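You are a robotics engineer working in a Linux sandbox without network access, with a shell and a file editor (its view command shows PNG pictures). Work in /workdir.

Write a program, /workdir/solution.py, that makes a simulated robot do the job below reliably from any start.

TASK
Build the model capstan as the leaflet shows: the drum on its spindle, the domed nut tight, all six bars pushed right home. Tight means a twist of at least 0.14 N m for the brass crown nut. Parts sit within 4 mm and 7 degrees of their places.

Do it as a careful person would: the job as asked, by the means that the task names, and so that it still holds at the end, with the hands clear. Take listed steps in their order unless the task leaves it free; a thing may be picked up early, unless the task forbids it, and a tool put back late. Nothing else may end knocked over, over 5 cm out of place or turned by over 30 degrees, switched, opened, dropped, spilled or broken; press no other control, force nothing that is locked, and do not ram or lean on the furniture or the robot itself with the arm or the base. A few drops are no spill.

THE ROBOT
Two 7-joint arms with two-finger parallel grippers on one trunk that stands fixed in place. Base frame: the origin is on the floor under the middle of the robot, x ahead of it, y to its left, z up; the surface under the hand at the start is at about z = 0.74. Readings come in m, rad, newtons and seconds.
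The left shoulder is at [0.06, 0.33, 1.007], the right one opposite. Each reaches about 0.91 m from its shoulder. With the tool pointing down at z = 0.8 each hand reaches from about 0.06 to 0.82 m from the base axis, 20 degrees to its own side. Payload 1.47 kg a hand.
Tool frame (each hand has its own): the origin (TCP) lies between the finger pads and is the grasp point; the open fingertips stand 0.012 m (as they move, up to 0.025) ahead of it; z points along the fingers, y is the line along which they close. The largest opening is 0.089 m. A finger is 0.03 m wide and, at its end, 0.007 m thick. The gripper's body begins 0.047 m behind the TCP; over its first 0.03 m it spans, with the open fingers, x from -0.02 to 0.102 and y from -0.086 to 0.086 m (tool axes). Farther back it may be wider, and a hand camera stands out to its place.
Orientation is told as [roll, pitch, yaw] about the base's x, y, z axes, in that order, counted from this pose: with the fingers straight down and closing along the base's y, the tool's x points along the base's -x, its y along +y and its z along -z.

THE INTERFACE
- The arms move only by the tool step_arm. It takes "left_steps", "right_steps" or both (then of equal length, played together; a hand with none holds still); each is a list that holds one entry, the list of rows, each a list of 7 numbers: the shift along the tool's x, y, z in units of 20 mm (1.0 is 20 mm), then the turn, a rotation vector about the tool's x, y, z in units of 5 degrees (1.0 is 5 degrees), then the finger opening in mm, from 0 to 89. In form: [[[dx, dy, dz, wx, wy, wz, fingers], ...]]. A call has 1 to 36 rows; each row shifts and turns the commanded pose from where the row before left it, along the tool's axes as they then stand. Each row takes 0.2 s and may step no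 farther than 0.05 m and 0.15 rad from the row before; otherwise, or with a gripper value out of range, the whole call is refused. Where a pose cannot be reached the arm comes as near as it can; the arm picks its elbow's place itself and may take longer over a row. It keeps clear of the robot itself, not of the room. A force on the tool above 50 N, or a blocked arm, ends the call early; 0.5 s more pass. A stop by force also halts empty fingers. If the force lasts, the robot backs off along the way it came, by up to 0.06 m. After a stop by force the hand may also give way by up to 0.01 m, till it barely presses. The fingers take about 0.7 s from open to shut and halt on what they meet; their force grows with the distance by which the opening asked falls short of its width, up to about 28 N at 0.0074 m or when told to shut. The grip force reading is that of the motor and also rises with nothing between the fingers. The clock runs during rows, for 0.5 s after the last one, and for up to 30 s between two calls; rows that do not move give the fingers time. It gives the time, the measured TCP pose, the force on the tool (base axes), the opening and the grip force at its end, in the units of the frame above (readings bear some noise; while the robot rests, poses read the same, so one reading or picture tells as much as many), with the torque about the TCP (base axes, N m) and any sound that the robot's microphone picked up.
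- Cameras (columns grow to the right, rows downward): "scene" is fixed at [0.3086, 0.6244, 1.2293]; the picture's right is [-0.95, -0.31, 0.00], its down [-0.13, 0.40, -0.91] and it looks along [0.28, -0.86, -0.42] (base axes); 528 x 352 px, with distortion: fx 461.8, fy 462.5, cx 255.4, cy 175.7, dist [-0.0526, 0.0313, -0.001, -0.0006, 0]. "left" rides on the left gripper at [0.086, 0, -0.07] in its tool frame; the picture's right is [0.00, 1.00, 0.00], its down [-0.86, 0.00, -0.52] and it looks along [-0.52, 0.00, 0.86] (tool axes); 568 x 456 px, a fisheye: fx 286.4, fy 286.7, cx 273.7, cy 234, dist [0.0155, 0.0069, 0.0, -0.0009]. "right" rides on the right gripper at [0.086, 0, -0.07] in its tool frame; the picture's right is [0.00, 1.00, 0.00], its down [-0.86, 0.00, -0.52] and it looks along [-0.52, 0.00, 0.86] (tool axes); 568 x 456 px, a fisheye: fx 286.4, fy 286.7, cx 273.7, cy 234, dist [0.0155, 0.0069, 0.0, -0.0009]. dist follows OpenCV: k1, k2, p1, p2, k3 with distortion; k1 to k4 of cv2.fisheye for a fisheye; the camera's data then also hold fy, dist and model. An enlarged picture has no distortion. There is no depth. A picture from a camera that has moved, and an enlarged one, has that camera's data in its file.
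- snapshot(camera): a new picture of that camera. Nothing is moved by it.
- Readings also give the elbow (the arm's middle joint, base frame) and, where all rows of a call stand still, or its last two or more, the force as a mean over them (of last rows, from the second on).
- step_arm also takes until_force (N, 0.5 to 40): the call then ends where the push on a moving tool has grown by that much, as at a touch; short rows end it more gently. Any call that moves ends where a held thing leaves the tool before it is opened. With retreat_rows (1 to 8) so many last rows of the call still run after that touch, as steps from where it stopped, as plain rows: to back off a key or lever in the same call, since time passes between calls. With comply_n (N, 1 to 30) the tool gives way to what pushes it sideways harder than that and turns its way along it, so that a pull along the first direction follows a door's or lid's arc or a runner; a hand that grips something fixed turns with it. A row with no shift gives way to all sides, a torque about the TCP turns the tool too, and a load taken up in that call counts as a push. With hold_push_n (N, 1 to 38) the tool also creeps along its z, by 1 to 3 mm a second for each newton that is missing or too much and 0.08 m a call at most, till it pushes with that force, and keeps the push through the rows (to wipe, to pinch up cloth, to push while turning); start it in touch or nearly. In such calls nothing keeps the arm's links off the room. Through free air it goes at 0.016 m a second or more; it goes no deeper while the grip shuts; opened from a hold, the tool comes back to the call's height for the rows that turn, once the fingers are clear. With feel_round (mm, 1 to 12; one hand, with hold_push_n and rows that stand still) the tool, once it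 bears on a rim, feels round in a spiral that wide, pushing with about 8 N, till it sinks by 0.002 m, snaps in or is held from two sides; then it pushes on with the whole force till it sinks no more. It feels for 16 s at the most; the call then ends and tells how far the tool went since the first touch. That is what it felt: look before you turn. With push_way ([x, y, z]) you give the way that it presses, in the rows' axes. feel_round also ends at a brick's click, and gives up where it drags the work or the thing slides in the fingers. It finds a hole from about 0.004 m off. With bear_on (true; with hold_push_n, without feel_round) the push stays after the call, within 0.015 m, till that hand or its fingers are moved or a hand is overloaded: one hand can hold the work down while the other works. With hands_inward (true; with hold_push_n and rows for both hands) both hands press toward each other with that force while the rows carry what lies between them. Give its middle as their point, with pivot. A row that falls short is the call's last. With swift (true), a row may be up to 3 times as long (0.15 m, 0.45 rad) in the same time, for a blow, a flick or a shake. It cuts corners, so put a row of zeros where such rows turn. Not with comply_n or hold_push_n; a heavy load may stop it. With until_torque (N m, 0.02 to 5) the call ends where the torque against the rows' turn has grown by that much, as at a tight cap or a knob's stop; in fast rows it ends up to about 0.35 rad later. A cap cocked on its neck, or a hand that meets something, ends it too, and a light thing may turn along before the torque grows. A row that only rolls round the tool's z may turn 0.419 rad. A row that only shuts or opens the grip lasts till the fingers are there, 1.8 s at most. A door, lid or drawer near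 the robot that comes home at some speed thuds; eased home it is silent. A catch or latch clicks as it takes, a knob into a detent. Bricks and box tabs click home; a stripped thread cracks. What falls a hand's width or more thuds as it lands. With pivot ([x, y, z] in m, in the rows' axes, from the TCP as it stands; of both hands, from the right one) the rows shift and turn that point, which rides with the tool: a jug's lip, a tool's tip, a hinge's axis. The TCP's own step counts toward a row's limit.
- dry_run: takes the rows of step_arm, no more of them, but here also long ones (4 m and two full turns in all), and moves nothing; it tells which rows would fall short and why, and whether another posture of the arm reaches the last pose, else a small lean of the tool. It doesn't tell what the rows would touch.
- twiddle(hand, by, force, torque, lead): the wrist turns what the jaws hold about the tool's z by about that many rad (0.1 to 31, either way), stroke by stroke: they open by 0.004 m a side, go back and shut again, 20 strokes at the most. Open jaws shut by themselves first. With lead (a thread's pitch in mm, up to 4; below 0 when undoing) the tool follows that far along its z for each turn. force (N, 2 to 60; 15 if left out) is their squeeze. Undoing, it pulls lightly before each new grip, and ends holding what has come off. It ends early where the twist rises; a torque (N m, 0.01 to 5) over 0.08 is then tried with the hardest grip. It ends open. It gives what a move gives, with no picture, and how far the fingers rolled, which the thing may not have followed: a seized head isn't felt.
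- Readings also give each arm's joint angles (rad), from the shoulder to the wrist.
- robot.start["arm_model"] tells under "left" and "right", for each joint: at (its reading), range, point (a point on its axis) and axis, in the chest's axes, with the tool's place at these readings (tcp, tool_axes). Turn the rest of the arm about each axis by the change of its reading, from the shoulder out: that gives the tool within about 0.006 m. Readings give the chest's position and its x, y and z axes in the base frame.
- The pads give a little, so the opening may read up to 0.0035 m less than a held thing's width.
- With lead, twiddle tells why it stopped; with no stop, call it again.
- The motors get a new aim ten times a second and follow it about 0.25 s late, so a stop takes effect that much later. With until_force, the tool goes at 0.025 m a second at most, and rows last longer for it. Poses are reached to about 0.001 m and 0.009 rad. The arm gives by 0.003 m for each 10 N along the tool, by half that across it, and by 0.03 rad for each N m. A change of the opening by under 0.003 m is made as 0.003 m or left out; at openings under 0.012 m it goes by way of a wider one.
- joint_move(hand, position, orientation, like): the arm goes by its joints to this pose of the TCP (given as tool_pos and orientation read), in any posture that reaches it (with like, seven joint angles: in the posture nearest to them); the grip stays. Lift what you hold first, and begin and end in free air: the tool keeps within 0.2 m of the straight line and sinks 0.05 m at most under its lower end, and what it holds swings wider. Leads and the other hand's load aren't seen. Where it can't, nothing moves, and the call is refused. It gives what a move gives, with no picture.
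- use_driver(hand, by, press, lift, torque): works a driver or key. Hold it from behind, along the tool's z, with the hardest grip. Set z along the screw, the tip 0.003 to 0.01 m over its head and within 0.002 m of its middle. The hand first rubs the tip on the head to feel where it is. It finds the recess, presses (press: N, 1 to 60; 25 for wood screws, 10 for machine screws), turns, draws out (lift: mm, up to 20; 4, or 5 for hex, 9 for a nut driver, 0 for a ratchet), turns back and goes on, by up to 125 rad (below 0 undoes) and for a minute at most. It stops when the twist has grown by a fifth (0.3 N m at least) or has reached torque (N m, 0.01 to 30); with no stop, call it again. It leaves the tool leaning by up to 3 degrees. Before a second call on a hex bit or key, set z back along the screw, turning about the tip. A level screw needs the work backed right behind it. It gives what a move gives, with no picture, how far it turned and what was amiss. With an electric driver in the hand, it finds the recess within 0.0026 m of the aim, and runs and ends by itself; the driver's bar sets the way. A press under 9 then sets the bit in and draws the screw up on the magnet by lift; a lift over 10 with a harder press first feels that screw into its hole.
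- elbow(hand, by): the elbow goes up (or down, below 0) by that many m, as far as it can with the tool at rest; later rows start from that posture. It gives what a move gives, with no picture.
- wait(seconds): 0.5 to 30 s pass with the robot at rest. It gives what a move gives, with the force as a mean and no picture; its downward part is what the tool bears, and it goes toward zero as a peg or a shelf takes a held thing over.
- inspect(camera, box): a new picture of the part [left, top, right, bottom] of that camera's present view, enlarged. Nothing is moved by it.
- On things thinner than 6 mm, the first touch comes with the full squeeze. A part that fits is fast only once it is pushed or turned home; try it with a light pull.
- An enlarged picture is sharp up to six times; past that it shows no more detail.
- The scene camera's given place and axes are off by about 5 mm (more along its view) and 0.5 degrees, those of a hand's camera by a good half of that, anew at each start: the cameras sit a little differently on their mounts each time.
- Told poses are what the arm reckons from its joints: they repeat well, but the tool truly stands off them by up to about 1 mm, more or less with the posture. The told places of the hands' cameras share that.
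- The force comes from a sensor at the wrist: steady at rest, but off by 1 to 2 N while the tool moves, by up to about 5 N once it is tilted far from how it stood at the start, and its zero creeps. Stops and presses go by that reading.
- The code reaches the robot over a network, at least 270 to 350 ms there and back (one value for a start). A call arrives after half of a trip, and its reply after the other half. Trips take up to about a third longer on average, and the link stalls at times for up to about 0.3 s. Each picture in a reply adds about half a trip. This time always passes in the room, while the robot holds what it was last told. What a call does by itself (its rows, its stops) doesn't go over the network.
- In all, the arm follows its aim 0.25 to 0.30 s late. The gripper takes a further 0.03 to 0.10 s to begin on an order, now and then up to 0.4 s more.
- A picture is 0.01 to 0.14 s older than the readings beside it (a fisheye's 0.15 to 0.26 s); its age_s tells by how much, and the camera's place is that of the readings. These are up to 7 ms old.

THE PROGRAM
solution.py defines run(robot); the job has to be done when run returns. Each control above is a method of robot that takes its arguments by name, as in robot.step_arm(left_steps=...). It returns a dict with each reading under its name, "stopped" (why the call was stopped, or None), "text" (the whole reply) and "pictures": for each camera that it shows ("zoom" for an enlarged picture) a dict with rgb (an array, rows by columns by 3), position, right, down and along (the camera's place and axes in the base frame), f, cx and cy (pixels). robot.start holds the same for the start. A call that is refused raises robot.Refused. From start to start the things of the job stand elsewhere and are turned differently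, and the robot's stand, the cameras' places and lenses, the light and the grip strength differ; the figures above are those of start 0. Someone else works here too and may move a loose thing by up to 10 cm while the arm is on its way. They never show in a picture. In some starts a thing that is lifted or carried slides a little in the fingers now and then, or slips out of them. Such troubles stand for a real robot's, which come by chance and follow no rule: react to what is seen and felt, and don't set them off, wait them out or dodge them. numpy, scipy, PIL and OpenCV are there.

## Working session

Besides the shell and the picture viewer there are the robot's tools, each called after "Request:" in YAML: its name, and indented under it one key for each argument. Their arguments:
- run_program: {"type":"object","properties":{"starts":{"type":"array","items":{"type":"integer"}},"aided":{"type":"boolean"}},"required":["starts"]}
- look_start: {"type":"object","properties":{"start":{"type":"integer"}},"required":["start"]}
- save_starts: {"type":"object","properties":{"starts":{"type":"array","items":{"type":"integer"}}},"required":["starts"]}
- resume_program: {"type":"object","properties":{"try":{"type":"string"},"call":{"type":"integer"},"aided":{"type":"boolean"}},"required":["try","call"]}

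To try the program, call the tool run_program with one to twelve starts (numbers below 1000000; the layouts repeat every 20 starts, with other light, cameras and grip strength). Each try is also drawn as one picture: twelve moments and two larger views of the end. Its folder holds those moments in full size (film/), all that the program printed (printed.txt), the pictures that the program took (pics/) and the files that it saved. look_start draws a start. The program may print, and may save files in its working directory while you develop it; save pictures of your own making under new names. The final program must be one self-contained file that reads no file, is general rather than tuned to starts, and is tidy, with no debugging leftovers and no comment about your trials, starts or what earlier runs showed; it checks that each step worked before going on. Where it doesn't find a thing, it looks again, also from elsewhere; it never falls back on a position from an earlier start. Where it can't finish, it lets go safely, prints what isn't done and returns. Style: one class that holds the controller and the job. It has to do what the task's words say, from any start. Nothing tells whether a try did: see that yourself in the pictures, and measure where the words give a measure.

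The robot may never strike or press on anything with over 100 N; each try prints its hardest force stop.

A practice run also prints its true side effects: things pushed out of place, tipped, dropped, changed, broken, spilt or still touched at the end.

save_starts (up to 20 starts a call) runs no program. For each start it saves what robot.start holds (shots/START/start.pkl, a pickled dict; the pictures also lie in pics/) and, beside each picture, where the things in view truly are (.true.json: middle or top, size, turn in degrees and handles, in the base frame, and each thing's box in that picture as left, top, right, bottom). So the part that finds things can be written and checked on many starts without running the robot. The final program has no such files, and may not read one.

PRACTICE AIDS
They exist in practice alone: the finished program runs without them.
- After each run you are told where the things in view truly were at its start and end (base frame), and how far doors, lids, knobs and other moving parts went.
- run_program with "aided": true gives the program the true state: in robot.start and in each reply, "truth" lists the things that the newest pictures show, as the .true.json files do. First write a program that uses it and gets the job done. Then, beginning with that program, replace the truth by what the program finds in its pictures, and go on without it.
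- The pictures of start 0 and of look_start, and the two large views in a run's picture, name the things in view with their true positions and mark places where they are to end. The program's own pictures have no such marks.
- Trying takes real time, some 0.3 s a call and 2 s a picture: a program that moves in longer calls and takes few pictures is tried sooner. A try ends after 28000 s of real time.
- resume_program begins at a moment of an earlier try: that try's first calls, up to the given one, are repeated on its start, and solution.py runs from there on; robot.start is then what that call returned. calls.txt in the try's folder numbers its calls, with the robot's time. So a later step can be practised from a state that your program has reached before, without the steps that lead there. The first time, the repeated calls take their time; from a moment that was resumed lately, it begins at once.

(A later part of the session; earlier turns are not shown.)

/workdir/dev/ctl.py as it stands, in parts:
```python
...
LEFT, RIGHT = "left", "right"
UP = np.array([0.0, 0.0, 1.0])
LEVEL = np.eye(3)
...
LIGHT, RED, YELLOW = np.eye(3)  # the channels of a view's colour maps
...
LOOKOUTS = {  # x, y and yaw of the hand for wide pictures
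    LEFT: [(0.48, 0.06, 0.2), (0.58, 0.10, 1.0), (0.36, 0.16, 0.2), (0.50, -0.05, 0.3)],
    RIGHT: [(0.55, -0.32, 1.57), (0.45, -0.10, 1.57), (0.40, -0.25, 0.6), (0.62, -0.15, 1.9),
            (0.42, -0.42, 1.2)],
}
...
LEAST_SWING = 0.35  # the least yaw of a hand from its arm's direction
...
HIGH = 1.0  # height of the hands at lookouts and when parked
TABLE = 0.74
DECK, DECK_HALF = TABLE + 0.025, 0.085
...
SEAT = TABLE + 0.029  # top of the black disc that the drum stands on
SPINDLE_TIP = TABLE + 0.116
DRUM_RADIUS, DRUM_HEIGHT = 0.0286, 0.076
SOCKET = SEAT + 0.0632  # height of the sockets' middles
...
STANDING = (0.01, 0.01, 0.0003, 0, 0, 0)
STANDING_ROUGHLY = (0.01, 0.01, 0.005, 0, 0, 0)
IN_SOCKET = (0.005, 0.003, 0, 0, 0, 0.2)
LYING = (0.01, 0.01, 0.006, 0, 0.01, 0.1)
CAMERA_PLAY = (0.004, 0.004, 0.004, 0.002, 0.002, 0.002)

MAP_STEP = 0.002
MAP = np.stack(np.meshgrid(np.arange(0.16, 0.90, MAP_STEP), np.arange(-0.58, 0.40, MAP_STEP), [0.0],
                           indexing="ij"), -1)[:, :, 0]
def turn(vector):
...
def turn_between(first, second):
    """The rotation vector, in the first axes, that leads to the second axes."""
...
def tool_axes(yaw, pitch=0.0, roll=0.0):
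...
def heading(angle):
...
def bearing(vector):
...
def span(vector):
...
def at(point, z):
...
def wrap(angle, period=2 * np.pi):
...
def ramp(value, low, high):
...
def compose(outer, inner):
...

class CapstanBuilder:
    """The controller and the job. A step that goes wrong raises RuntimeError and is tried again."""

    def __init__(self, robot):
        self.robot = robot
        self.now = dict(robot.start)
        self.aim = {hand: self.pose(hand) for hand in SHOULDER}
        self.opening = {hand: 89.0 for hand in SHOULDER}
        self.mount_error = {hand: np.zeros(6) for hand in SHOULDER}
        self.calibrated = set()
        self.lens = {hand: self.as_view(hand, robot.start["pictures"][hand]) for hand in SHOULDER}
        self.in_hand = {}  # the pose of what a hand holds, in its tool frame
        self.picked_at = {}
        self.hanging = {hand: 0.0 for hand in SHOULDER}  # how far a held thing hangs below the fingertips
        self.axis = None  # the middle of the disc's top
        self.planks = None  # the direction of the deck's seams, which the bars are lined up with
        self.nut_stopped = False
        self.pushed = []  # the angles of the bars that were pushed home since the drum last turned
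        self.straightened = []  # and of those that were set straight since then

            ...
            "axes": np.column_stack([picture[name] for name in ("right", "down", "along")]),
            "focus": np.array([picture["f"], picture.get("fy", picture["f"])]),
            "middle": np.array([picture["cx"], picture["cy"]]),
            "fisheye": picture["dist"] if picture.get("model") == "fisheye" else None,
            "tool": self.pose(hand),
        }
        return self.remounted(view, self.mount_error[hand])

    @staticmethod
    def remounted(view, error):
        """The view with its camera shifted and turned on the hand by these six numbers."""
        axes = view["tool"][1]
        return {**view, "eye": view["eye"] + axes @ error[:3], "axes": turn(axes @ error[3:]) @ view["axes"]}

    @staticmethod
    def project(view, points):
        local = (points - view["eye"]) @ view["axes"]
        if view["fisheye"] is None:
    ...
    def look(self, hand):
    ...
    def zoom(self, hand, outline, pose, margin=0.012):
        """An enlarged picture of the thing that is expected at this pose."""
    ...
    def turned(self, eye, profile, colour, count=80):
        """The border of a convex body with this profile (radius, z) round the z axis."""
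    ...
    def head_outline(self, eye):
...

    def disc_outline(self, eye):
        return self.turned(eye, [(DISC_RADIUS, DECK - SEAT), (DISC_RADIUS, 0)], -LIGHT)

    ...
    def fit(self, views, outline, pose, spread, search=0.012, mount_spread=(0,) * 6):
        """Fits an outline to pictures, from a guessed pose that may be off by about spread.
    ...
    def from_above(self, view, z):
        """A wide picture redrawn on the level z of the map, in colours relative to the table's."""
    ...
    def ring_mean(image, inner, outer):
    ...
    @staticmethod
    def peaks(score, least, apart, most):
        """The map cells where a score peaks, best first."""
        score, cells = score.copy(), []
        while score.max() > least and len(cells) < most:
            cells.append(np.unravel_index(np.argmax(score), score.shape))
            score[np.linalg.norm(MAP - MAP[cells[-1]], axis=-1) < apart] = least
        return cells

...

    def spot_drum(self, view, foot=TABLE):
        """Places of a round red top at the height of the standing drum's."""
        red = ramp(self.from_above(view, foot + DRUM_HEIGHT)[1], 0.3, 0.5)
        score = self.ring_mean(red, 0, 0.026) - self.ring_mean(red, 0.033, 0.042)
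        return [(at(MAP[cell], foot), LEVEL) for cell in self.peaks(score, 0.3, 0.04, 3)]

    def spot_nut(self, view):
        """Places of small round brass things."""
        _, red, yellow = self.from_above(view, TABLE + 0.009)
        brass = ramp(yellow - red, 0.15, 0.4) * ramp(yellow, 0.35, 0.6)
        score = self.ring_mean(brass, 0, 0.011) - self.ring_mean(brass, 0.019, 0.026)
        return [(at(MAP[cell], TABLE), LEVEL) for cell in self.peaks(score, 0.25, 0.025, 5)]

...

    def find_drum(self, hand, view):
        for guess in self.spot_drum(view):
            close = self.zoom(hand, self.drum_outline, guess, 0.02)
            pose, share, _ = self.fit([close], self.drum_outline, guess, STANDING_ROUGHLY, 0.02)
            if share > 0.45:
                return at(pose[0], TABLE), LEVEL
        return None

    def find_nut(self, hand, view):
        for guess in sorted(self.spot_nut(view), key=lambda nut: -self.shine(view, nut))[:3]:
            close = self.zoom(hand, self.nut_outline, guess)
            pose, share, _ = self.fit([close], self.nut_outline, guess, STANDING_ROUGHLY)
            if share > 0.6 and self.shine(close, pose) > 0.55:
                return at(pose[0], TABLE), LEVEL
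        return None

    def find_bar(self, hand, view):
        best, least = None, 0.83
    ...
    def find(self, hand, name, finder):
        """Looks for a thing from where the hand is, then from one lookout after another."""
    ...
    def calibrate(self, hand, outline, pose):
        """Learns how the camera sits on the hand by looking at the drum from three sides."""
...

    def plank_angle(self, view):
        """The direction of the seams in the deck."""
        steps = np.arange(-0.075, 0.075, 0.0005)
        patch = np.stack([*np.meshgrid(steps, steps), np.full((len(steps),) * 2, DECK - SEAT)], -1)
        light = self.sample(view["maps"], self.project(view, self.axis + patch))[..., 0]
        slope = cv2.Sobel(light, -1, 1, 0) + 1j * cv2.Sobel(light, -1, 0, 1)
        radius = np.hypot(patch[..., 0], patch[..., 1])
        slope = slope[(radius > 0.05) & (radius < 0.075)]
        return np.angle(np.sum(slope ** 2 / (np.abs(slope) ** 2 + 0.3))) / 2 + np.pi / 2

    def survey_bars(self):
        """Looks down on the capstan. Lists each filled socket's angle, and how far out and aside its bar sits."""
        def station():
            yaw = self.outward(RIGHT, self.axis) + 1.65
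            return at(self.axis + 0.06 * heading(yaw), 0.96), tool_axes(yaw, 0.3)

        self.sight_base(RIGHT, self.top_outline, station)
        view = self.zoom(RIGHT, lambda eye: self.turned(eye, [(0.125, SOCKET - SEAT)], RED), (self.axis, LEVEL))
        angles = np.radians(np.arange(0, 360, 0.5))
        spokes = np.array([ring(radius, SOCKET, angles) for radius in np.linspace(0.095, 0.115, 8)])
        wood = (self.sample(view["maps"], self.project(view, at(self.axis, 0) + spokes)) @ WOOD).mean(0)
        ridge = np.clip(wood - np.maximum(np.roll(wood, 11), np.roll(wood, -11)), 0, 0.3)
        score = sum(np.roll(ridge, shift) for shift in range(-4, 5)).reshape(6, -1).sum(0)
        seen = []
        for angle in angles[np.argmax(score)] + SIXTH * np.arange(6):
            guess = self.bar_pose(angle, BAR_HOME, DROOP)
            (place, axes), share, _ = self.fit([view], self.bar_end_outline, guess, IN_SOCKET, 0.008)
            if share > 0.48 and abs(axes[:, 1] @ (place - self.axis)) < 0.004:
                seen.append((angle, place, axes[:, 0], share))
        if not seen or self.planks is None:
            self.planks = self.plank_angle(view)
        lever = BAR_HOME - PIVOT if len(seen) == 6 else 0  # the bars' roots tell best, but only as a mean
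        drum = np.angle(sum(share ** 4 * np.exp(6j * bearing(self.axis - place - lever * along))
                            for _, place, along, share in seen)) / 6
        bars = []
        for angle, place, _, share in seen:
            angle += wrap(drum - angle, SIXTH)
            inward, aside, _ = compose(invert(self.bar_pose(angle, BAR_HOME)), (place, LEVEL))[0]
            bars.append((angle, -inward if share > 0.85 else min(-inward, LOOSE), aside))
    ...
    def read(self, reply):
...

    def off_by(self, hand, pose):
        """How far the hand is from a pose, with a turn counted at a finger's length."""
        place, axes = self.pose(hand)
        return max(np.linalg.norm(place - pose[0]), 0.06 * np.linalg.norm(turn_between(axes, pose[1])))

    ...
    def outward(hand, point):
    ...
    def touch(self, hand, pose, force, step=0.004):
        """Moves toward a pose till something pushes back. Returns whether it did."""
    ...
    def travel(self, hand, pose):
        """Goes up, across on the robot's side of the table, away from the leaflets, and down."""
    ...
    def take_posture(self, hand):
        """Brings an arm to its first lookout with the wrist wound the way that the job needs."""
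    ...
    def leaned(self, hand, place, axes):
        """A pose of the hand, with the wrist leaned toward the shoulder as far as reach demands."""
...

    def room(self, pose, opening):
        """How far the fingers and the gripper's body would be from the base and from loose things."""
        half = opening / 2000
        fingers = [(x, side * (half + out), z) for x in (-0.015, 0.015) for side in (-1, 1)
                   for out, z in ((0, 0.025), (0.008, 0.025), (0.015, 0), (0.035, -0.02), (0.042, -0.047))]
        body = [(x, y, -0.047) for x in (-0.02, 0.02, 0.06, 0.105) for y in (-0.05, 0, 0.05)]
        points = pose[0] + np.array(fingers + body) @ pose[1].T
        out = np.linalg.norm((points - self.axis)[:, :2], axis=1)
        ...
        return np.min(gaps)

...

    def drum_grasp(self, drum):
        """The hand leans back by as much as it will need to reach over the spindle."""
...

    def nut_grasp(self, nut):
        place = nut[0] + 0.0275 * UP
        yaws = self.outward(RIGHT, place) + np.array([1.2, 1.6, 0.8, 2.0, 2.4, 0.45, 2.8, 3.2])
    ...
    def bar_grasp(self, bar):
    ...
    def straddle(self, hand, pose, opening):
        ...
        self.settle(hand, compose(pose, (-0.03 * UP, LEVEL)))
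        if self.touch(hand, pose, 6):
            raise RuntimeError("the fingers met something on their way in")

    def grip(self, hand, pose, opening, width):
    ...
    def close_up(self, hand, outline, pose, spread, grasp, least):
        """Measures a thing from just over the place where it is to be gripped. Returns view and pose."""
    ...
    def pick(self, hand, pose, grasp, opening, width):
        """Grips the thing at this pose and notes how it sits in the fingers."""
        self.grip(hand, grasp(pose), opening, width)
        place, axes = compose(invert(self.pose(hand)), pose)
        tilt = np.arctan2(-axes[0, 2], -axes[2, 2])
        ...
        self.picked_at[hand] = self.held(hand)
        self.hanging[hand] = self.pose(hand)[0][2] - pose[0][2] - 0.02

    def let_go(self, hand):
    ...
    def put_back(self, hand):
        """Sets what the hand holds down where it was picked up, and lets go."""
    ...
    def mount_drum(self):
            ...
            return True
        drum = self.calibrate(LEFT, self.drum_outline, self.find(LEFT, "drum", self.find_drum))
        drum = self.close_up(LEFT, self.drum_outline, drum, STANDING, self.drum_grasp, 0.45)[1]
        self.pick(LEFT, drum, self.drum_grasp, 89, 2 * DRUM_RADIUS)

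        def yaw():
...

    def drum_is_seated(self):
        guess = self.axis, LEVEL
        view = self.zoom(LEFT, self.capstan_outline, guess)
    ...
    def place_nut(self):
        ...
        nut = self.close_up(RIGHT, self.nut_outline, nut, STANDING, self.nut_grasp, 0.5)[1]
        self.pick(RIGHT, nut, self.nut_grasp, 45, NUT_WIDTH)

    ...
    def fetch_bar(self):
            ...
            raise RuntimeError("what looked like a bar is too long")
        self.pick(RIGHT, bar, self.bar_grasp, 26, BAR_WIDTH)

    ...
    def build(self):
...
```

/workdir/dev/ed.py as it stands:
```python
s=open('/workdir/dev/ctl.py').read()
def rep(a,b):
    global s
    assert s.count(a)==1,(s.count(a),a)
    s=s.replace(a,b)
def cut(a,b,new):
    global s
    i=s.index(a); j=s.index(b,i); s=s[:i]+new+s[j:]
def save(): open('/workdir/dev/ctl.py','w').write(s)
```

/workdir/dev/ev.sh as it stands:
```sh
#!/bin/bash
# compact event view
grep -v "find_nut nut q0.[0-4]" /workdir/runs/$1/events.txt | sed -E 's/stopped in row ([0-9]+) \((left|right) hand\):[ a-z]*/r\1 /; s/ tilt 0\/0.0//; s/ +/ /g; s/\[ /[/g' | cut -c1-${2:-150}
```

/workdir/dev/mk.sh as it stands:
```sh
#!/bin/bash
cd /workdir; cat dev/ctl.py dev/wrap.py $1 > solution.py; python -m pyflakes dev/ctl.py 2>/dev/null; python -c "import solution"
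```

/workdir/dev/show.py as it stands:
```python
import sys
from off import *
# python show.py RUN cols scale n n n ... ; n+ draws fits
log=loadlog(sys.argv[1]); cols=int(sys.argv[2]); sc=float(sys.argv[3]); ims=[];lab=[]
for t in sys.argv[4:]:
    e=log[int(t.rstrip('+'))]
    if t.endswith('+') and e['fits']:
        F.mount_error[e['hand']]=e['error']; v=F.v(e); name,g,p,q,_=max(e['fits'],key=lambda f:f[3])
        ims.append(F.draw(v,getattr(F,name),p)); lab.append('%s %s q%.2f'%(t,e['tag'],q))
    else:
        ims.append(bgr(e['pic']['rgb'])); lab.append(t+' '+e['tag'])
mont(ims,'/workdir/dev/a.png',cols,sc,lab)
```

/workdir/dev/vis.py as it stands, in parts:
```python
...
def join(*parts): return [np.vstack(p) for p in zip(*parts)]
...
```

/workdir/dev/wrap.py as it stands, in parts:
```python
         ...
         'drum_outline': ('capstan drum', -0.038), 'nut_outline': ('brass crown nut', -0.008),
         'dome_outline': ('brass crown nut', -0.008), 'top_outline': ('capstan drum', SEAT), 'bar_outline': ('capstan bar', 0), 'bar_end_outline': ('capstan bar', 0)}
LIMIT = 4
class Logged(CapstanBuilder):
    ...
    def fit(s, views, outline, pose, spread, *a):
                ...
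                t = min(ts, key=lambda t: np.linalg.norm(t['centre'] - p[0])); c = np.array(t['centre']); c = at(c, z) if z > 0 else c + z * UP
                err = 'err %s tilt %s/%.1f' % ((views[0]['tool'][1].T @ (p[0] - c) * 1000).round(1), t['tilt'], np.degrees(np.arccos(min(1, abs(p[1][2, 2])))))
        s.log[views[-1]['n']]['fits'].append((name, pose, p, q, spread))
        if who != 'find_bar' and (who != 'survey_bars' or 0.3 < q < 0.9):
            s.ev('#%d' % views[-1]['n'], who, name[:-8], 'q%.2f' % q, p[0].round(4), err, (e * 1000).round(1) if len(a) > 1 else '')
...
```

```bash
cd /workdir/dev; cp ctl.py ctl_033.py; python - <<'E'
from ed import *
# constants
rep("""LYING = (0.01, 0.01, 0.006, 0, 0.01, 0.1)
""","""LYING = (0.01, 0.01, 0.006, 0, 0.01, 0.1)
FALLEN = (0.001, 0.01, 0.01, 0.3, 0, 0)
""")
rep("""        self.planks = None  # the direction of the deck's seams, which the bars are lined up with
""","""        self.planks = None  # the direction of the deck's seams, which the bars are lined up with
        self.stand = None  # where the drum last stood on the table
        self.blocked = []  # poses of the hands that the fingers did not get to
""")
rep("""    def disc_outline(self, eye):
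""","""    def fallen_outline(self, eye):
        \"\"\"The drum from any side: its bands, and the borders of head and foot.\"\"\"
        head = [(DRUM_RADIUS, 0.0526), (0.0289, 0.0731), (0.0253, DRUM_HEIGHT)]
        return np.hstack([self.head_outline(eye), self.turned(eye, head, YELLOW + 0.5 * RED),
                          self.turned(eye, [(0.0268, 0), (0.0268, 0.006)], -LIGHT - RED)])

    def disc_outline(self, eye):
""")
cut("    def spot_drum(self","    def spot_nut","""    def spot_drum(self, view, z):
        \"\"\"Places of red patches at this height that are about as wide as the drum.\"\"\"
        red = ramp(self.from_above(view, z)[1], 0.3, 0.5)
        score = self.ring_mean(red, 0, 0.026) - self.ring_mean(red, 0.033, 0.042)
        return [at(MAP[cell], TABLE) for cell in self.peaks(score, 0.3, 0.04, 3)]

""")
cut("    def find_drum(self","    def find_nut","""    def find_drum(self, hand, view):
        for place in self.spot_drum(view, TABLE + DRUM_HEIGHT):
            close = self.zoom(hand, self.drum_outline, (place, LEVEL), 0.02)
            pose, share, _ = self.fit([close], self.drum_outline, (place, LEVEL), STANDING_ROUGHLY, 0.02)
            if share > 0.45:
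                return at(pose[0], TABLE), LEVEL
        for place in self.spot_drum(view, TABLE + 0.04):
            guesses = [compose((place + DRUM_RADIUS * UP, turn(yaw * UP) @ turn([0, 1.535, 0])), (-0.04 * UP, LEVEL))
                       for yaw in np.arange(12) * np.pi / 6]
            close = self.zoom(hand, self.drum_outline, (place - 0.01 * UP, LEVEL), 0.04)
            fits = [self.fit([close], self.fallen_outline, guess, FALLEN, 0.02) for guess in guesses]
            pose, share, _ = max(fits, key=lambda result: result[1])
            if share > 0.45:
                return pose
        return None

""")
rep("""    def plank_angle(self, view):
""","""    def view_deck(self, hand):
        return self.zoom(hand, lambda eye: self.turned(eye, [(0.125, SOCKET - SEAT)], RED), (self.axis, LEVEL))

    def plank_angle(self, view):
""")
rep("""        view = self.zoom(RIGHT, lambda eye: self.turned(eye, [(0.125, SOCKET - SEAT)], RED), (self.axis, LEVEL))
""","""        view = self.view_deck(RIGHT)
""")
rep("        if not seen or self.planks is None:\n","        if not seen:\n")
cut("    def off_by(self","    @staticmethod\n    def outward","""    def off_by(self, hand, pose):
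        return apart(self.pose(hand), pose)

""")
rep("""class CapstanBuilder:
""","""def apart(first, second):
    \"\"\"How far two poses are from each other, with a turn counted at a finger's length.\"\"\"
    return max(np.linalg.norm(first[0] - second[0]), 0.06 * np.linalg.norm(turn_between(first[1], second[1])))


class CapstanBuilder:
""")
rep("""    def peaks(score, least, apart, most):""","""    def peaks(score, least, spacing, most):""")
rep("""axis=-1) < apart] = least""","""axis=-1) < spacing] = least""")
cut("    def room(self","    def drum_grasp","""    def off_deck(self, points):
        \"\"\"How far points lie outside the deck's square.\"\"\"
        return np.abs((points - self.axis) @ turn(self.planks * UP))[..., :2].max(-1) - DECK_HALF

    def room(self, pose, opening):
        \"\"\"How far the fingers and the gripper's body would be from the base.\"\"\"
        half = opening / 2000
        fingers = [(x, side * (half + out), z) for x in (-0.015, 0, 0.015) for side in (-1, 1)
                   for out, z in ((0, 0.025), (0.008, 0.025), (0.015, 0), (0.035, -0.02), (0.042, -0.047))]
        body = [(x, y, -0.047) for x in (-0.02, 0.02, 0.06, 0.105) for y in (-0.05, 0, 0.05)]
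        points = pose[0] + np.array(fingers + body) @ pose[1].T
        out = np.linalg.norm((points - self.axis)[:, :2], axis=1)
        return np.min([np.maximum(self.off_deck(points), points[:, 2] - DECK),
                       np.maximum(out - DRUM_RADIUS, points[:, 2] - SPINDLE_TIP)])

    def times_blocked(self, pose):
        return sum(apart(pose, other) < 0.007 for other in self.blocked)

    def roomiest(self, grasps, opening):
        \"\"\"Of the poses that were blocked least often, the first that leaves the hand room, or the most room.\"\"\"
        return max(grasps, key=lambda pose: (-self.times_blocked(pose), min(self.room(pose, opening), 0.015)))

""")
rep("""    def nut_grasp(self, nut):
""","""    def fallen_grasp(self, drum):
        \"\"\"From above, across the fallen drum's head or else from end to end.\"\"\"
        grasps = []
        for quarter, height in ((0, 0.048), (2, 0.048), (1, 0.038), (3, 0.038)):
            place, yaw = drum[0] + drum[1] @ (-0.008, 0, height), bearing(drum[1][:, 2]) + quarter * np.pi / 2
            if abs(wrap(yaw - self.outward(LEFT, place))) > LEAST_SWING:
                grasps.append(self.leaned(LEFT, place, tool_axes(yaw)))
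        return self.roomiest(grasps, 89)

    def nut_grasp(self, nut):
""")
rep("""        if self.touch(hand, pose, 6):
            raise""","""        if self.touch(hand, pose, 6):
            self.blocked.append(pose)
            raise""")
rep("""        \"\"\"Grips the thing at this pose and notes how it sits in the fingers.\"\"\"
        self.grip(hand, grasp(pose), opening, width)
""","""        \"\"\"Grips the thing at this pose and notes how it sits in the fingers.\"\"\"
        self.grip(hand, grasp, opening, width)
""")
rep("""        self.hanging[hand] = self.pose(hand)[0][2] - pose[0][2] - 0.02
""","""        self.hanging[hand] = np.linalg.norm(place) - 0.02
""")
rep("self.pick(RIGHT, nut, self.nut_grasp, 45","self.pick(RIGHT, nut, self.nut_grasp(nut), 45")
rep("self.pick(RIGHT, bar, self.bar_grasp, 26","self.pick(RIGHT, bar, self.bar_grasp(bar), 26")
rep("""        drum = self.calibrate(LEFT, self.drum_outline, self.find(LEFT, "drum", self.find_drum))
        drum = self.close_up(LEFT, self.drum_outline, drum, STANDING, self.drum_grasp, 0.45)[1]
        self.pick(LEFT, drum, self.drum_grasp, 89, 2 * DRUM_RADIUS)
""","""        self.planks = self.plank_angle(self.view_deck(LEFT))
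        drum = self.find(LEFT, "drum", self.find_drum)
        if drum[1][2, 2] > 0.5:
            drum = self.calibrate(LEFT, self.drum_outline, drum)
            drum = self.close_up(LEFT, self.drum_outline, drum, STANDING, self.drum_grasp, 0.45)[1]
            self.stand = drum[0]
            self.pick(LEFT, drum, self.drum_grasp(drum), 89, 2 * DRUM_RADIUS)
        elif not self.fetch_fallen_drum(drum):
            return False
""")
rep("""    def drum_is_seated(self):
""","""    def fetch_fallen_drum(self, drum):
        \"\"\"Takes a fallen drum as if it stood, if its head points at the arm, and returns whether it did.

        Else it lays the drum that way round, about where it stood.
        \"\"\"
        drum = self.close_up(LEFT, self.fallen_outline, drum, FALLEN, self.fallen_grasp, 0.4)[1]
        aside = (drum[0] if self.stand is None else self.stand) - self.axis
        stand = at(self.axis + max(span(aside), 0.19) * heading(bearing(aside)), TABLE)
        grasp = compose(drum, ((-0.006, 0, DRUM_HEIGHT - 0.01), tool_axes(0, -0.85)))
        head = bearing(drum[1][:, 2])
        if abs(wrap(head - np.pi)) < 0.6 and self.room(grasp, 89) > 0.005 and not self.times_blocked(grasp):
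            self.travel(LEFT, compose(grasp, (-0.05 * UP, LEVEL)))
            self.pick(LEFT, drum, grasp, 89, 2 * DRUM_RADIUS)
            self.picked_at[LEFT] = stand, turn((self.outward(LEFT, stand) + 0.55) * UP)
            return True
        grasp = self.fallen_grasp(drum)
        width = 2 * DRUM_RADIUS if abs(grasp[1][:, 1] @ drum[1][:, 2]) < 0.5 else DRUM_HEIGHT
        self.pick(LEFT, (at(grasp[0], TABLE), LEVEL), grasp, 89, width)
        self.picked_at[LEFT] = stand, turn((np.pi - head) * UP) @ self.picked_at[LEFT][1]
        self.put_back(LEFT)
        return False

    def drum_is_seated(self):
""")
save()
E
sed -i "s/'bar_outline': ('capstan bar', 0)/'fallen_outline': ('capstan drum', 0), 'bar_outline': ('capstan bar', 0)/" wrap.py
python - <<'E'
s=open('/workdir/dev/wrap.py').read()
s=s.replace("""                err = 'err %s tilt""","""                if name == 'fallen_outline': c = c - 0.038 * p[1][:, 2]
                err = 'err %s tilt""")
s=s.replace("if who != 'find_bar' and","if who != 'find_bar' and (name != 'fallen_outline' or q > 0.25) and")
open('/workdir/dev/wrap.py','w').write(s)
E
cat > stopdrum.py <<'E'

class StopDrum(Logged):
    def mount_nut(s): raise KeyboardInterrupt
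def run(robot):
    j = StopDrum(robot); j.stand = STAND and np.array(STAND)
    try: j.build()
    except KeyboardInterrupt: print('dev limit')
    finally:
        pickle.dump(j.log, open('log.pkl', 'wb')); open('events.txt', 'w').write('\n'.join(j.events) + '\n')
E
cat stopdrum.py > probe.py; echo "STAND=[0.552,0.104,0.74]; LIMIT=3" >> probe.py; ./mk.sh dev/probe.py; grep -h "close_up drum" ../runs/031_start{0,1,2,4,5,6}/events.txt | cut -c1-90
```

```text
  23.1 #10 close_up drum q0.80 [0.5518 0.104  0.7399] err [0.2 0.1 0. ] tilt 0/0.0 
  56.5 #19 close_up drum q0.82 [0.5518 0.1045 0.74  ] err [-0.   0.5  0.1] tilt 0/0.0 
  90.5 #28 close_up drum q0.81 [0.553  0.1066 0.7399] err [-0.2  0.6  0.2] tilt 0/0.0 
  27.4 #10 close_up drum q0.81 [0.6637 0.159  0.74  ] err [-0.8  0.8  0.4] tilt 0/0.0 
  28.4 #10 close_up drum q0.75 [0.6729 0.154  0.7399] err [-0.5 -1.2  0.4] tilt 0/0.0 
  25.0 #10 close_up drum q0.64 [0.6611 0.0881 0.74  ] err [-0.1  0.1  0.1] tilt 0/0.0 
  48.9 #16 close_up drum q0.65 [0.664  0.0899 0.74  ] err [ 0.  -0.1  0. ] tilt 0/0.0 
  76.3 #22 close_up drum q0.66 [0.663  0.0895 0.7399] err [ 0.1 -0.5  0. ] tilt 0/0.0 
 101.5 #28 close_up drum q0.67 [0.659  0.0841 0.74  ] err [0.  0.1 0. ] tilt 0/0.0 
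  23.3 #10 close_up drum q0.71 [0.4445 0.1775 0.7399] err [ 0.2 -0.7  0. ] tilt 0/0.0 
  45.0 #19 close_up drum q0.82 [0.4866 0.1027 0.74  ] err [ 0.4 -1.2 -0.2] tilt 0/0.0 
```

```bash
cd /workdir/dev; cat > stopdrum.py <<'E'

class StopDrum(Logged):
    def mount_nut(s): raise KeyboardInterrupt
    def plank_angle(s, view):
        if s.stand is None: s.stand = at(s.axis + (0.02, 0.17, 0), TABLE)
        return super().plank_angle(view)
def run(robot):
    j = StopDrum(robot)
    try: j.build()
    except KeyboardInterrupt: print('dev limit')
    finally:
        pickle.dump(j.log, open('log.pkl', 'wb')); open('events.txt', 'w').write('\n'.join(j.events) + '\n')
E
cat stopdrum.py > probe.py; echo "LIMIT=3" >> probe.py; ./mk.sh dev/probe.py
```

```text
(no output)
```

Request:
resume_program:
  try: "031_start1"
  call: 24
  aided: true

```text
start 1: the program ran to its end; ended at 240 s after 137 calls; force stops 0; side effects: none; picture: runs/034_start1/film.png
truly, at the start (base frame, m): planked capstan base middle [0.679, -0.045, 0.798], turned -93.0 degrees; capstan drum middle [0.663, 0.158, 0.778], turned 46.0 degrees; capstan bar middle [0.493, -0.256, 0.757], turned -87.0 degrees; capstan bar middle [0.535, -0.255, 0.757], turned -92.0 degrees; capstan bar middle [0.577, -0.255, 0.757], turned -88.0 degrees; capstan bar middle [0.619, -0.254, 0.757], turned -86.0 degrees; capstan bar middle [0.661, -0.253, 0.757], turned -91.0 degrees; capstan bar middle [0.703, -0.253, 0.757], turned -89.0 degrees; brass crown nut middle [0.487, -0.093, 0.748], turned 43.0 degrees; orange funnel middle [0.558, 0.31, 0.761], turned -90.0 degrees; bar rest middle [0.598, -0.254, 0.746], turned -89.0 degrees; brass thumb nut middle [0.623, 0.31, 0.748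], turned 90.0 degrees; safety goggles middle [0.2, -0.65, 0.987], turned -180.0 degrees; towing winch middle [0.491, 0.385, 0.753], turned -96.0 degrees; ballast bar middle [0.553, 0.385, 0.748], turned -93.0 degrees; brass thumb nut middle [0.685, 0.31, 0.748], turned 90.0 degrees
truly, at the end (base frame, m): planked capstan base middle [0.679, -0.045, 0.798], turned -93.0 degrees; capstan drum middle [0.679, -0.045, 0.807], turned -60.0 degrees; capstan bar middle [0.493, -0.256, 0.757], turned -87.0 degrees; capstan bar middle [0.535, -0.255, 0.757], turned -92.0 degrees; capstan bar middle [0.577, -0.255, 0.757], turned -88.0 degrees; capstan bar middle [0.619, -0.254, 0.757], turned -86.0 degrees; capstan bar middle [0.661, -0.253, 0.757], turned -91.0 degrees; capstan bar middle [0.703, -0.253, 0.757], turned -89.0 degrees; brass crown nut middle [0.487, -0.093, 0.748], turned 43.0 degrees; bar rest middle [0.598, -0.254, 0.746], turned -89.0 degrees; towing winch middle [0.491, 0.385, 0.753], turned -96.0 degrees; orange funnel middle [0.558, 0.31, 0.761], turned -90.0 degrees; ballast bar middle [0.553, 0.385, 0.748], turned -93.0 degrees; ballast bar middle [0.603, 0.385, 0.748], turned -87.0 degrees; green tugboat deck middle [0.461, 0.612, 0.754], turned -90.0 degrees; brass thumb nut middle [0.623, 0.31, 0.748], turned 90.0 degrees
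drum on the spindle: the drum is not in sight
drum on the spindle: the drum is not in sight
dev limit
```

```bash
cd /workdir/dev; ./ev.sh 034_start1 170
```

```text
 49.6 #3 find_base capstan q0.18 [0.6779 -0.047 0.7697] err [1.5 -1.7 -0.7] 
 49.6 #3 find_base disc q0.96 [0.6792 -0.0474 0.7679] err [0.3 -2.4 1.1] 
 49.6 #4 drum_is_seated capstan q0.19 [0.6781 -0.0469 0.7696] err [1.3 -1.7 -0.6] 
 49.6 #7 find_drum drum q0.09 [0.6069 0.1784 0.7393] err [41.8 -14.6 -9.4] tilt 88/0.0 
 49.6 #8 find_drum drum q0.11 [0.8079 -0.144 0.7394] err [-90.7 -370.6 -8.1] tilt 88/0.0 
 58.4 #12 find_drum drum q0.09 [0.607 0.1785 0.7391] err [41.8 -14.5 -9. ] tilt 88/0.0 
 58.4 #13 find_drum fallen q0.28 [0.6517 0.1621 0.7676] err [11.6 -2.9 -1. ] tilt 88/88.0 
 64.3 #15 find_drum drum q0.07 [0.6288 0.1884 0.7421] err [19.3 6.8 -12.2] tilt 88/0.0 
 64.3 #16 find_drum drum q0.07 [0.8541 -0.0252 0.742 ] err [76.7 -298.3 -12.1] tilt 88/0.0 
 64.3 #17 find_drum fallen q0.29 [0.6587 0.1646 0.7669] err [5.4 2.3 -0.3] tilt 88/87.9 
 71.1 #19 find_drum drum q0.08 [0.5697 0.1806 0.7402] err [78. -4.9 -9.6] tilt 88/0.0 
 71.1 #20 find_drum drum q0.11 [0.3206 0.3756 0.7392] err [282.8 236.2 -6.3] tilt 88/0.0 
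 80.7 #25 find_drum drum q0.18 [0.5789 0.3882 0.743 ] err [8.2 198.4 -12.3] tilt 88/0.0 
 80.7 #26 find_drum drum q0.13 [0.6181 0.1775 0.7451] err [32.6 -14.5 -15.2] tilt 88/0.0 
 80.7 #27 find_drum fallen q0.25 [0.6456 0.1613 0.7669] err [0. -1.8 -0.3] tilt 88/87.9 
 80.7 #27 find_drum fallen q0.43 [0.6582 0.1645 0.7668] err [0.5 -0.9 -0.2] tilt 88/88.0 
 80.7 PROBLEM the drum is not in sight ['mount_drum', 'find'] [0.4996, -0.0496, 0.9991] [0.004, -0.003, 0.298] [0.691, 0.368, 0.03, 1.47, -0.016, 1.306, -2.121] 3.85 time
 80.7 #29 find_base capstan q0.17 [0.6783 -0.0474 0.7697] err [1.3 -2.1 -0.7] 
 80.7 #29 find_base disc q0.95 [0.6794 -0.0473 0.7681] err [0.3 -2.3 0.9] 
 80.7 #30 drum_is_seated capstan q0.17 [0.6786 -0.0473 0.7692] err [1.1 -2.1 -0.2] 
 80.7 #33 find_drum drum q0.17 [0.5943 0.385 0.7427] err [-5.6 190.8 -11.9] tilt 88/0.0 
 80.7 #34 find_drum drum q0.12 [0.6125 0.1795 0.7445] err [37.3 -10.9 -14.7] tilt 88/0.0 
 80.7 #35 find_drum fallen q0.27 [0.6448 0.1609 0.767 ] err [0.6 -2. -0.4] tilt 88/87.9 
 80.7 #35 find_drum fallen q0.34 [0.6591 0.1652 0.7667] err [1.6 -0.7 -0.1] tilt 88/88.0 
 90.9 #37 find_drum drum q0.09 [0.6062 0.1782 0.7399] err [42.7 -14.6 -9.5] tilt 88/0.0 
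 90.9 #38 find_drum fallen q0.28 [0.6515 0.1621 0.7676] err [11.9 -2.9 -0.9] tilt 88/88.0 
 96.8 #40 find_drum drum q0.09 [0.6288 0.19 0.7394] err [18.1 7.7 -9.3] tilt 88/0.0 
 96.8 #41 find_drum drum q0.09 [0.8669 -0.0341 0.7383] err [78. -313.7 -7.8] tilt 88/0.0 
 96.8 #42 find_drum fallen q0.27 [0.6586 0.1644 0.7671] err [5.3 2.1 -0.4] tilt 88/87.9 
 103.9 #44 find_drum drum q0.07 [0.5711 0.1807 0.7399] err [76.5 -5. -9.6] tilt 88/0.0 
 103.9 #45 find_drum drum q0.11 [0.3237 0.3837 0.7423] err [277.9 243.7 -12.2] tilt 88/0.0 
 113.4 #50 find_drum drum q0.18 [0.5935 0.3841 0.7435] err [-4.5 190.1 -13.8] tilt 88/0.0 
 113.4 #51 find_drum drum q0.11 [0.6171 0.1763 0.7465] err [33.9 -15.4 -16.4] tilt 88/0.0 
 113.4 #52 find_drum fallen q0.26 [0.6455 0.1616 0.7668] err [0.3 -1.4 -0.2] tilt 88/87.9 
 113.4 #52 find_drum fallen q0.32 [0.6593 0.1658 0.7667] err [1.8 -0.2 -0.1] tilt 88/88.0 
 113.4 PROBLEM the drum is not in sight ['mount_drum', 'find'] [0.5005, -0.0499, 0.9998] [-0.002, 0.002, 0.298] [0.707, 0.368, 0.005, 1.466, 0.0, 1.306, -2.131] 3.83 time
 113.4 #54 find_base capstan q0.17 [0.6784 -0.0471 0.7697] err [1.2 -1.9 -0.7] 
 113.4 #54 find_base disc q0.96 [0.6792 -0.047 0.7685] err [0.4 -2. 0.5] 
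 113.4 #55 drum_is_seated capstan q0.18 [0.6785 -0.0471 0.7695] err [1.1 -1.8 -0.5] 
 113.4 #58 find_drum drum q0.20 [0.5792 0.3906 0.7422] err [7.3 200.5 -12.6] tilt 88/0.0 
 113.4 #59 find_drum drum q0.10 [0.6147 0.1781 0.7428] err [35.7 -13. -12.7] tilt 88/0.0 
 113.4 #60 find_drum fallen q0.25 [0.6446 0.1615 0.767 ] err [0.2 -1.5 -0.3] tilt 88/87.9 
 113.4 #60 find_drum fallen q0.41 [0.6588 0.1655 0.7665] err [0.3 -0.1 0.2] tilt 88/88.0 
 123.7 #62 find_drum drum q0.07 [0.6074 0.1794 0.7379] err [41.1 -13.7 -7.8] tilt 88/0.0 
 123.7 #63 find_drum fallen q0.29 [0.6517 0.1625 0.7677] err [11.4 -2.5 -1. ] tilt 88/88.0 
 129.4 #65 find_drum drum q0.10 [0.6345 0.1844 0.7442] err [19.7 -0. -14.1] tilt 88/0.0 
 129.4 #66 find_drum drum q0.17 [0.8397 -0.0289 0.7363] err [89.4 -287.7 -6.6] tilt 88/0.0 
 129.4 #67 find_drum fallen q0.28 [0.6589 0.1645 0.7672] err [4.4 1.5 -0.5] tilt 88/88.0 
 136.4 #69 find_drum drum q0.09 [0.5708 0.1801 0.7396] err [76.9 -5.5 -9.4] tilt 88/0.0 
 136.4 #70 find_drum drum q0.08 [0.3098 0.3689 0.7402] err [294.5 232. -10.3] tilt 88/0.0 
 145.9 #75 find_drum drum q0.12 [0.5796 0.3864 0.7438] err [7.3 196.5 -13.4] tilt 88/0.0 
 145.9 #76 find_drum drum q0.10 [0.6141 0.1772 0.7434] err [36.6 -13.5 -13.4] tilt 88/0.0 
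 145.9 #77 find_drum fallen q0.50 [0.6579 0.1646 0.7669] err [0.6 -0.7 -0.2] tilt 88/88.0 
 154.4 #78 close_up fallen q0.57 [0.6601 0.1658 0.7684] err [0.3 -2.3 -1.8] tilt 88/88.0 
 174.2 > touch r9 [0.7019, 0.1421, 0.778] [0.1, -0.2, 0.2]
 178.9 #80 find_base capstan q0.18 [0.6776 -0.048 0.7663] err [-1.4 3. 2.7] 
 178.9 #80 find_base disc q0.95 [0.6801 -0.044 0.7718] err [1.1 -1. -2.8] 
 178.9 #81 drum_is_seated capstan q0.20 [0.6797 -0.0443 0.7713] err [0.7 -0.7 -2.3] 
 178.9 #84 find_drum drum q0.13 [0.7179 0.1408 0.7385] err [6.9 0.2 -8.5] tilt 88/0.0 
 178.9 #85 find_drum drum q0.05 [0.4824 0.2303 0.7374] err [-228.9 -88.5 -7.1] tilt 88/0.0 
 178.9 #86 find_drum drum q0.11 [0.6629 0.4025 0.7371] err [-49.1 -261.3 -7.5] tilt 88/0.0 
 178.9 #87 find_drum fallen q0.59 [0.7499 0.1406 0.7686] err [1. -0.9 -2. ] tilt 88/88.0 
 186.8 #88 close_up fallen q0.57 [0.7499 0.1412 0.7688] err [0.9 -1.5 -2.2] tilt 88/88.0 
 212.9 #89 sight_base disc q0.91 [0.6781 -0.0461 0.7691] err [0.5 -1. -0.7] 
 212.9 #89 sight_base disc q0.91 [0.6777 -0.0461 0.7696] err [0.5 -1.1 -1.4] 
 212.9 #90 sight_held drum q0.43 [0.6799 -0.047 0.8769] err [0.1 -1. -1.4] tilt 0/0.2 
 212.9 #90 sight_held drum q0.43 [0.6777 -0.046 0.8762] err [2. -0. -2.5] tilt 0/4.5 
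 212.9 #90 sight_held drum q0.28 [0.6805 -0.0462 0.8795] err [-2.3 -0.2 -2.7] tilt 0/7.2 
 212.9 #90 sight_held drum q0.35 [0.6804 -0.0461 0.8772] err [-0.5 -0.1 -1.2] tilt 0/11.4 
 212.9 #90 sight_held drum q0.19 [0.6845 -0.0452 0.8831] err [-7.6 0.8 -2.1] tilt 0/13.4 
 212.9 held [45.2 -2.1 47.7] slid [-0.9 -2.1 0.1] [-0. 0.1 0. ]
 226.9 > touch r35 [0.6731, -0.044, 0.8352] [-0.1, -0.4, 0.9]
 230.9 #92 find_base capstan q0.68 [0.6816 -0.0466 0.7685] err [-1.4 -1.6 2.3] 
 230.9 #93 drum_is_seated capstan q0.63 [0.6818 -0.0466 0.7684] err [-1.4 -1.6 2.5] 
```

```bash
cd /workdir/dev; python show.py 034_start1 3 1 13+ 17+ 27+ 78+ 87+ 88+
```

```text
(no output)
```

View /workdir/dev/a.png

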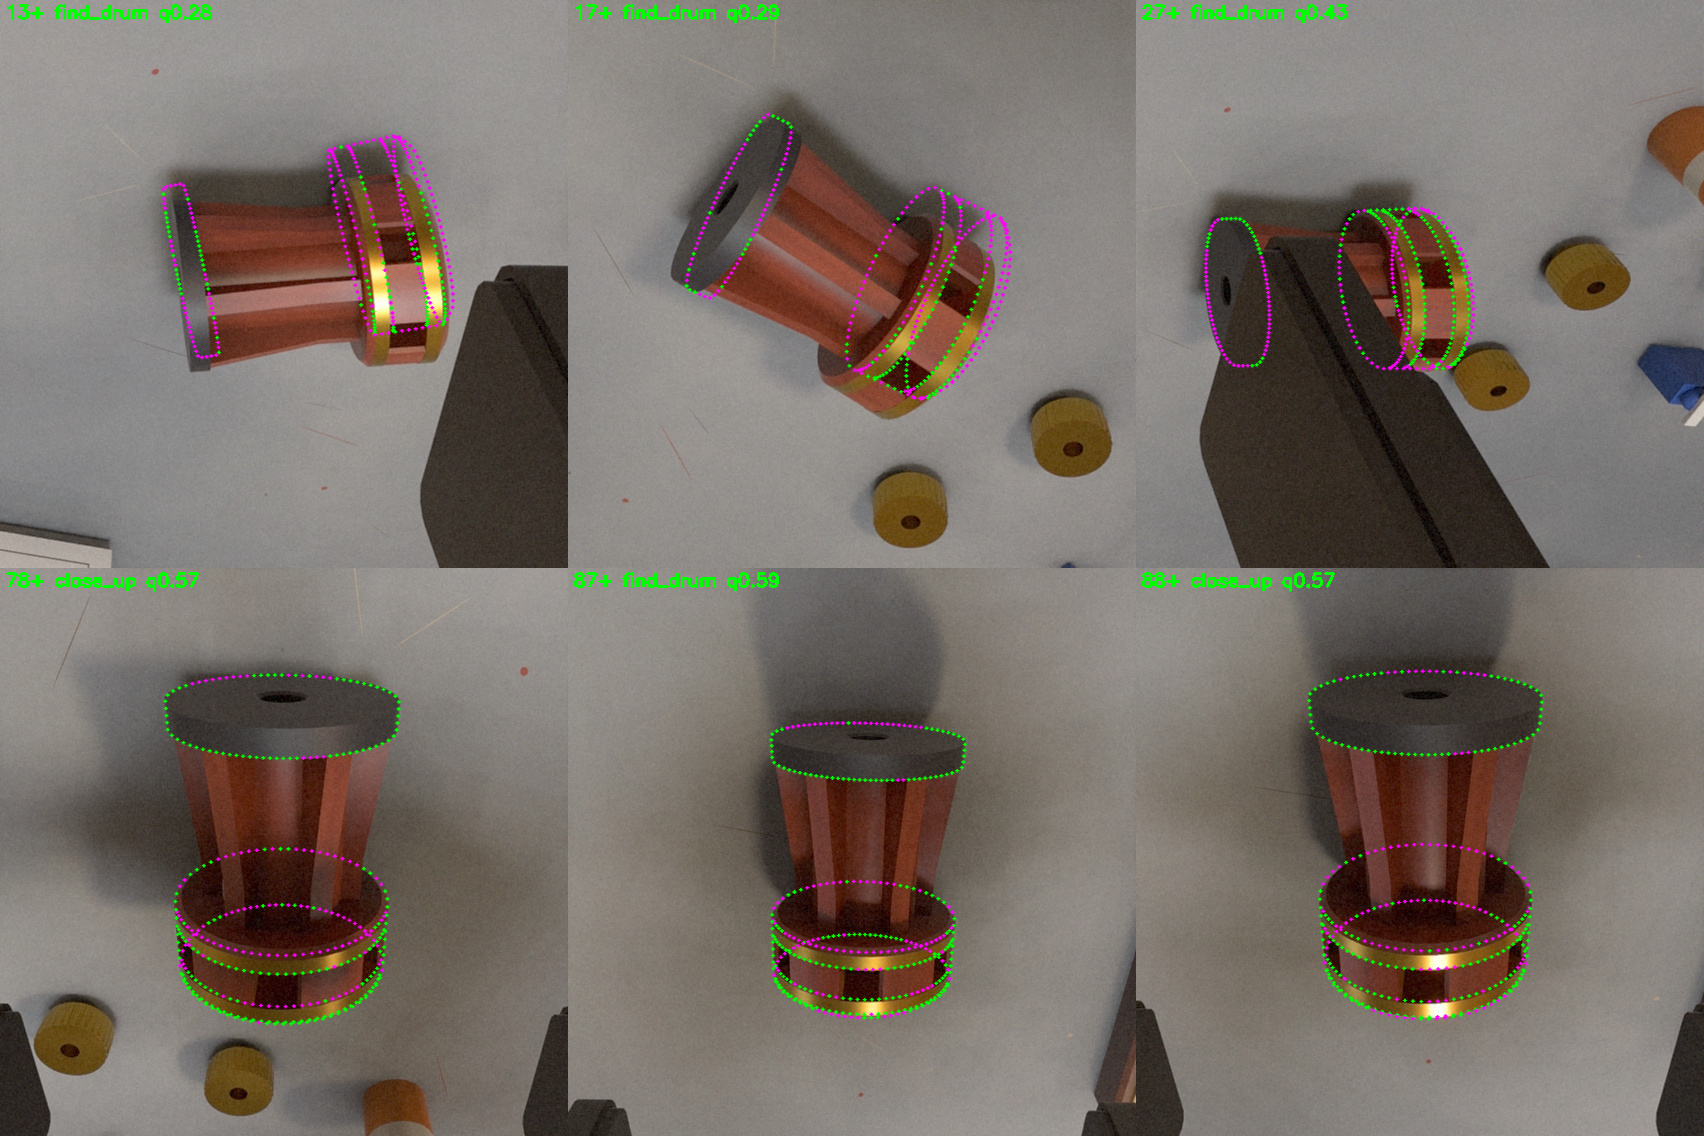

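```bash
cd /workdir/dev; cat > probe.py <<'E'

def run(robot):
    s = Logged(robot)
    try:
        s.take_posture(LEFT); s.fingers(LEFT, 89)
        s.axis = s.find(LEFT, 'base', s.find_base)[0]
        for lookout in LOOKOUTS[LEFT]:
            s.travel(LEFT, (at(lookout, HIGH), tool_axes(lookout[2])))
            v = s.look(LEFT)
            for place in s.spot_drum(v, TABLE + DRUM_HEIGHT)[:1]:
                close = s.zoom(LEFT, s.drum_outline, (place, LEVEL), 0.02); s.fit([close], s.drum_outline, (place, LEVEL), STANDING_ROUGHLY, 0.02)
            for place in s.spot_drum(v, TABLE + 0.04)[:1]:
                s.zoom(LEFT, s.drum_outline, (place - 0.01 * UP, LEVEL), 0.04)
    finally:
        pickle.dump(s.log, open('log.pkl', 'wb')); open('events.txt', 'w').write('\n'.join(s.events) + '\n')
E
./mk.sh dev/probe.py; tail -3 ../runs/031_start7/calls.txt
```

```text
23 45.0 s step_arm
24 45.3 s snapshot
25 45.8 s snapshot
```

Request:
resume_program:
  try: "031_start0"
  call: 70
  aided: true

```text
start 0: the program ran to its end; ended at 138 s after 22 calls; force stops 0; side effects: none; picture: runs/035_start0/film.png
truly, at the start (base frame, m): planked capstan base middle [0.51, -0.052, 0.798], turned -93.0 degrees; capstan drum middle [0.552, 0.104, 0.778], turned -97.0 degrees; capstan bar middle [0.554, -0.316, 0.757], turned -77.0 degrees; capstan bar middle [0.595, -0.308, 0.757], turned -82.0 degrees; capstan bar middle [0.636, -0.3, 0.757], turned -78.0 degrees; capstan bar middle [0.677, -0.292, 0.757], turned -76.0 degrees; capstan bar middle [0.719, -0.284, 0.757], turned -81.0 degrees; capstan bar middle [0.76, -0.276, 0.757], turned -79.0 degrees; brass crown nut middle [0.504, -0.181, 0.748], turned 45.0 degrees; orange funnel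 middle [0.508, 0.26, 0.761], turned -90.0 degrees; brass thumb nut middle [0.573, 0.26, 0.748], turned 90.0 degrees; safety goggles middle [0.15, -0.7, 0.987], turned -180.0 degrees; brass thumb nut middle [0.635, 0.26, 0.748], turned 90.0 degrees; towing winch middle [0.441, 0.335, 0.753], turned -96.0 degrees; ballast bar middle [0.503, 0.335, 0.748], turned -93.0 degrees; ballast bar middle [0.553, 0.335, 0.748], turned -87.0 degrees
truly, at the end (base frame, m): planked capstan base middle [0.51, -0.052, 0.798], turned -93.0 degrees; capstan drum middle [0.623, 0.116, 0.768], turned -82.0 degrees; capstan bar middle [0.554, -0.316, 0.757], turned -77.0 degrees; capstan bar middle [0.595, -0.308, 0.757], turned -82.0 degrees; capstan bar middle [0.636, -0.3, 0.757], turned -78.0 degrees; capstan bar middle [0.677, -0.292, 0.757], turned -76.0 degrees; capstan bar middle [0.719, -0.284, 0.757], turned -81.0 degrees; capstan bar middle [0.76, -0.276, 0.757], turned -79.0 degrees; brass crown nut middle [0.504, -0.181, 0.748], turned 45.0 degrees; bar rest middle [0.657, -0.296, 0.746], turned -79.0 degrees; capstan leaflet middle [0.806, 0.027, 0.873], turned -93.0 degrees; orange funnel middle [0.508, 0.26, 0.761], turned -90.0 degrees; brass thumb nut middle [0.573, 0.26, 0.748], turned 90.0 degrees; brass thumb nut middle [0.635, 0.26, 0.748], turned 90.0 degrees
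```

Request:
resume_program:
  try: "031_start2"
  call: 23
  aided: true

```text
start 2: the program ran to its end; ended at 79 s after 22 calls; force stops 0; side effects: none; picture: runs/036_start2/film.png
truly, at the start (base frame, m): planked capstan base middle [0.64, -0.025, 0.798], turned -141.0 degrees; capstan drum middle [0.672, 0.155, 0.778], turned -60.0 degrees; capstan bar middle [0.52, -0.299, 0.757], turned -73.0 degrees; capstan bar middle [0.561, -0.288, 0.757], turned -78.0 degrees; capstan bar middle [0.601, -0.277, 0.757], turned -74.0 degrees; capstan bar middle [0.642, -0.265, 0.757], turned -72.0 degrees; capstan bar middle [0.682, -0.254, 0.757], turned -77.0 degrees; capstan bar middle [0.723, -0.243, 0.757], turned -75.0 degrees; brass crown nut middle [0.474, 0.059, 0.748], turned 148.0 degrees; bar rest middle [0.621, -0.271, 0.746], turned -75.0 degrees; orange funnel middle [0.558, 0.31, 0.761], turned -90.0 degrees; brass thumb nut middle [0.623, 0.31, 0.748], turned 90.0 degrees; safety goggles middle [0.2, -0.65, 0.987], turned 180.0 degrees; towing winch middle [0.491, 0.385, 0.753], turned -96.0 degrees; ballast bar middle [0.553, 0.385, 0.748], turned -93.0 degrees; brass thumb nut middle [0.685, 0.31, 0.748], turned 90.0 degrees
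truly, at the end (base frame, m): planked capstan base middle [0.64, -0.025, 0.798], turned -141.0 degrees; capstan drum middle [0.681, 0.203, 0.768], turned 136.0 degrees; capstan bar middle [0.52, -0.299, 0.757], turned -73.0 degrees; capstan bar middle [0.561, -0.288, 0.757], turned -78.0 degrees; capstan bar middle [0.601, -0.277, 0.757], turned -74.0 degrees; capstan bar middle [0.642, -0.265, 0.757], turned -72.0 degrees; capstan bar middle [0.682, -0.254, 0.757], turned -77.0 degrees; capstan bar middle [0.723, -0.243, 0.757], turned -75.0 degrees; brass crown nut middle [0.474, 0.059, 0.748], turned 148.0 degrees; bar rest middle [0.621, -0.271, 0.746], turned -75.0 degrees; capstan leaflet middle [0.897, -0.047, 0.873], turned -93.0 degrees; orange funnel middle [0.558, 0.31, 0.761], turned -90.0 degrees
```

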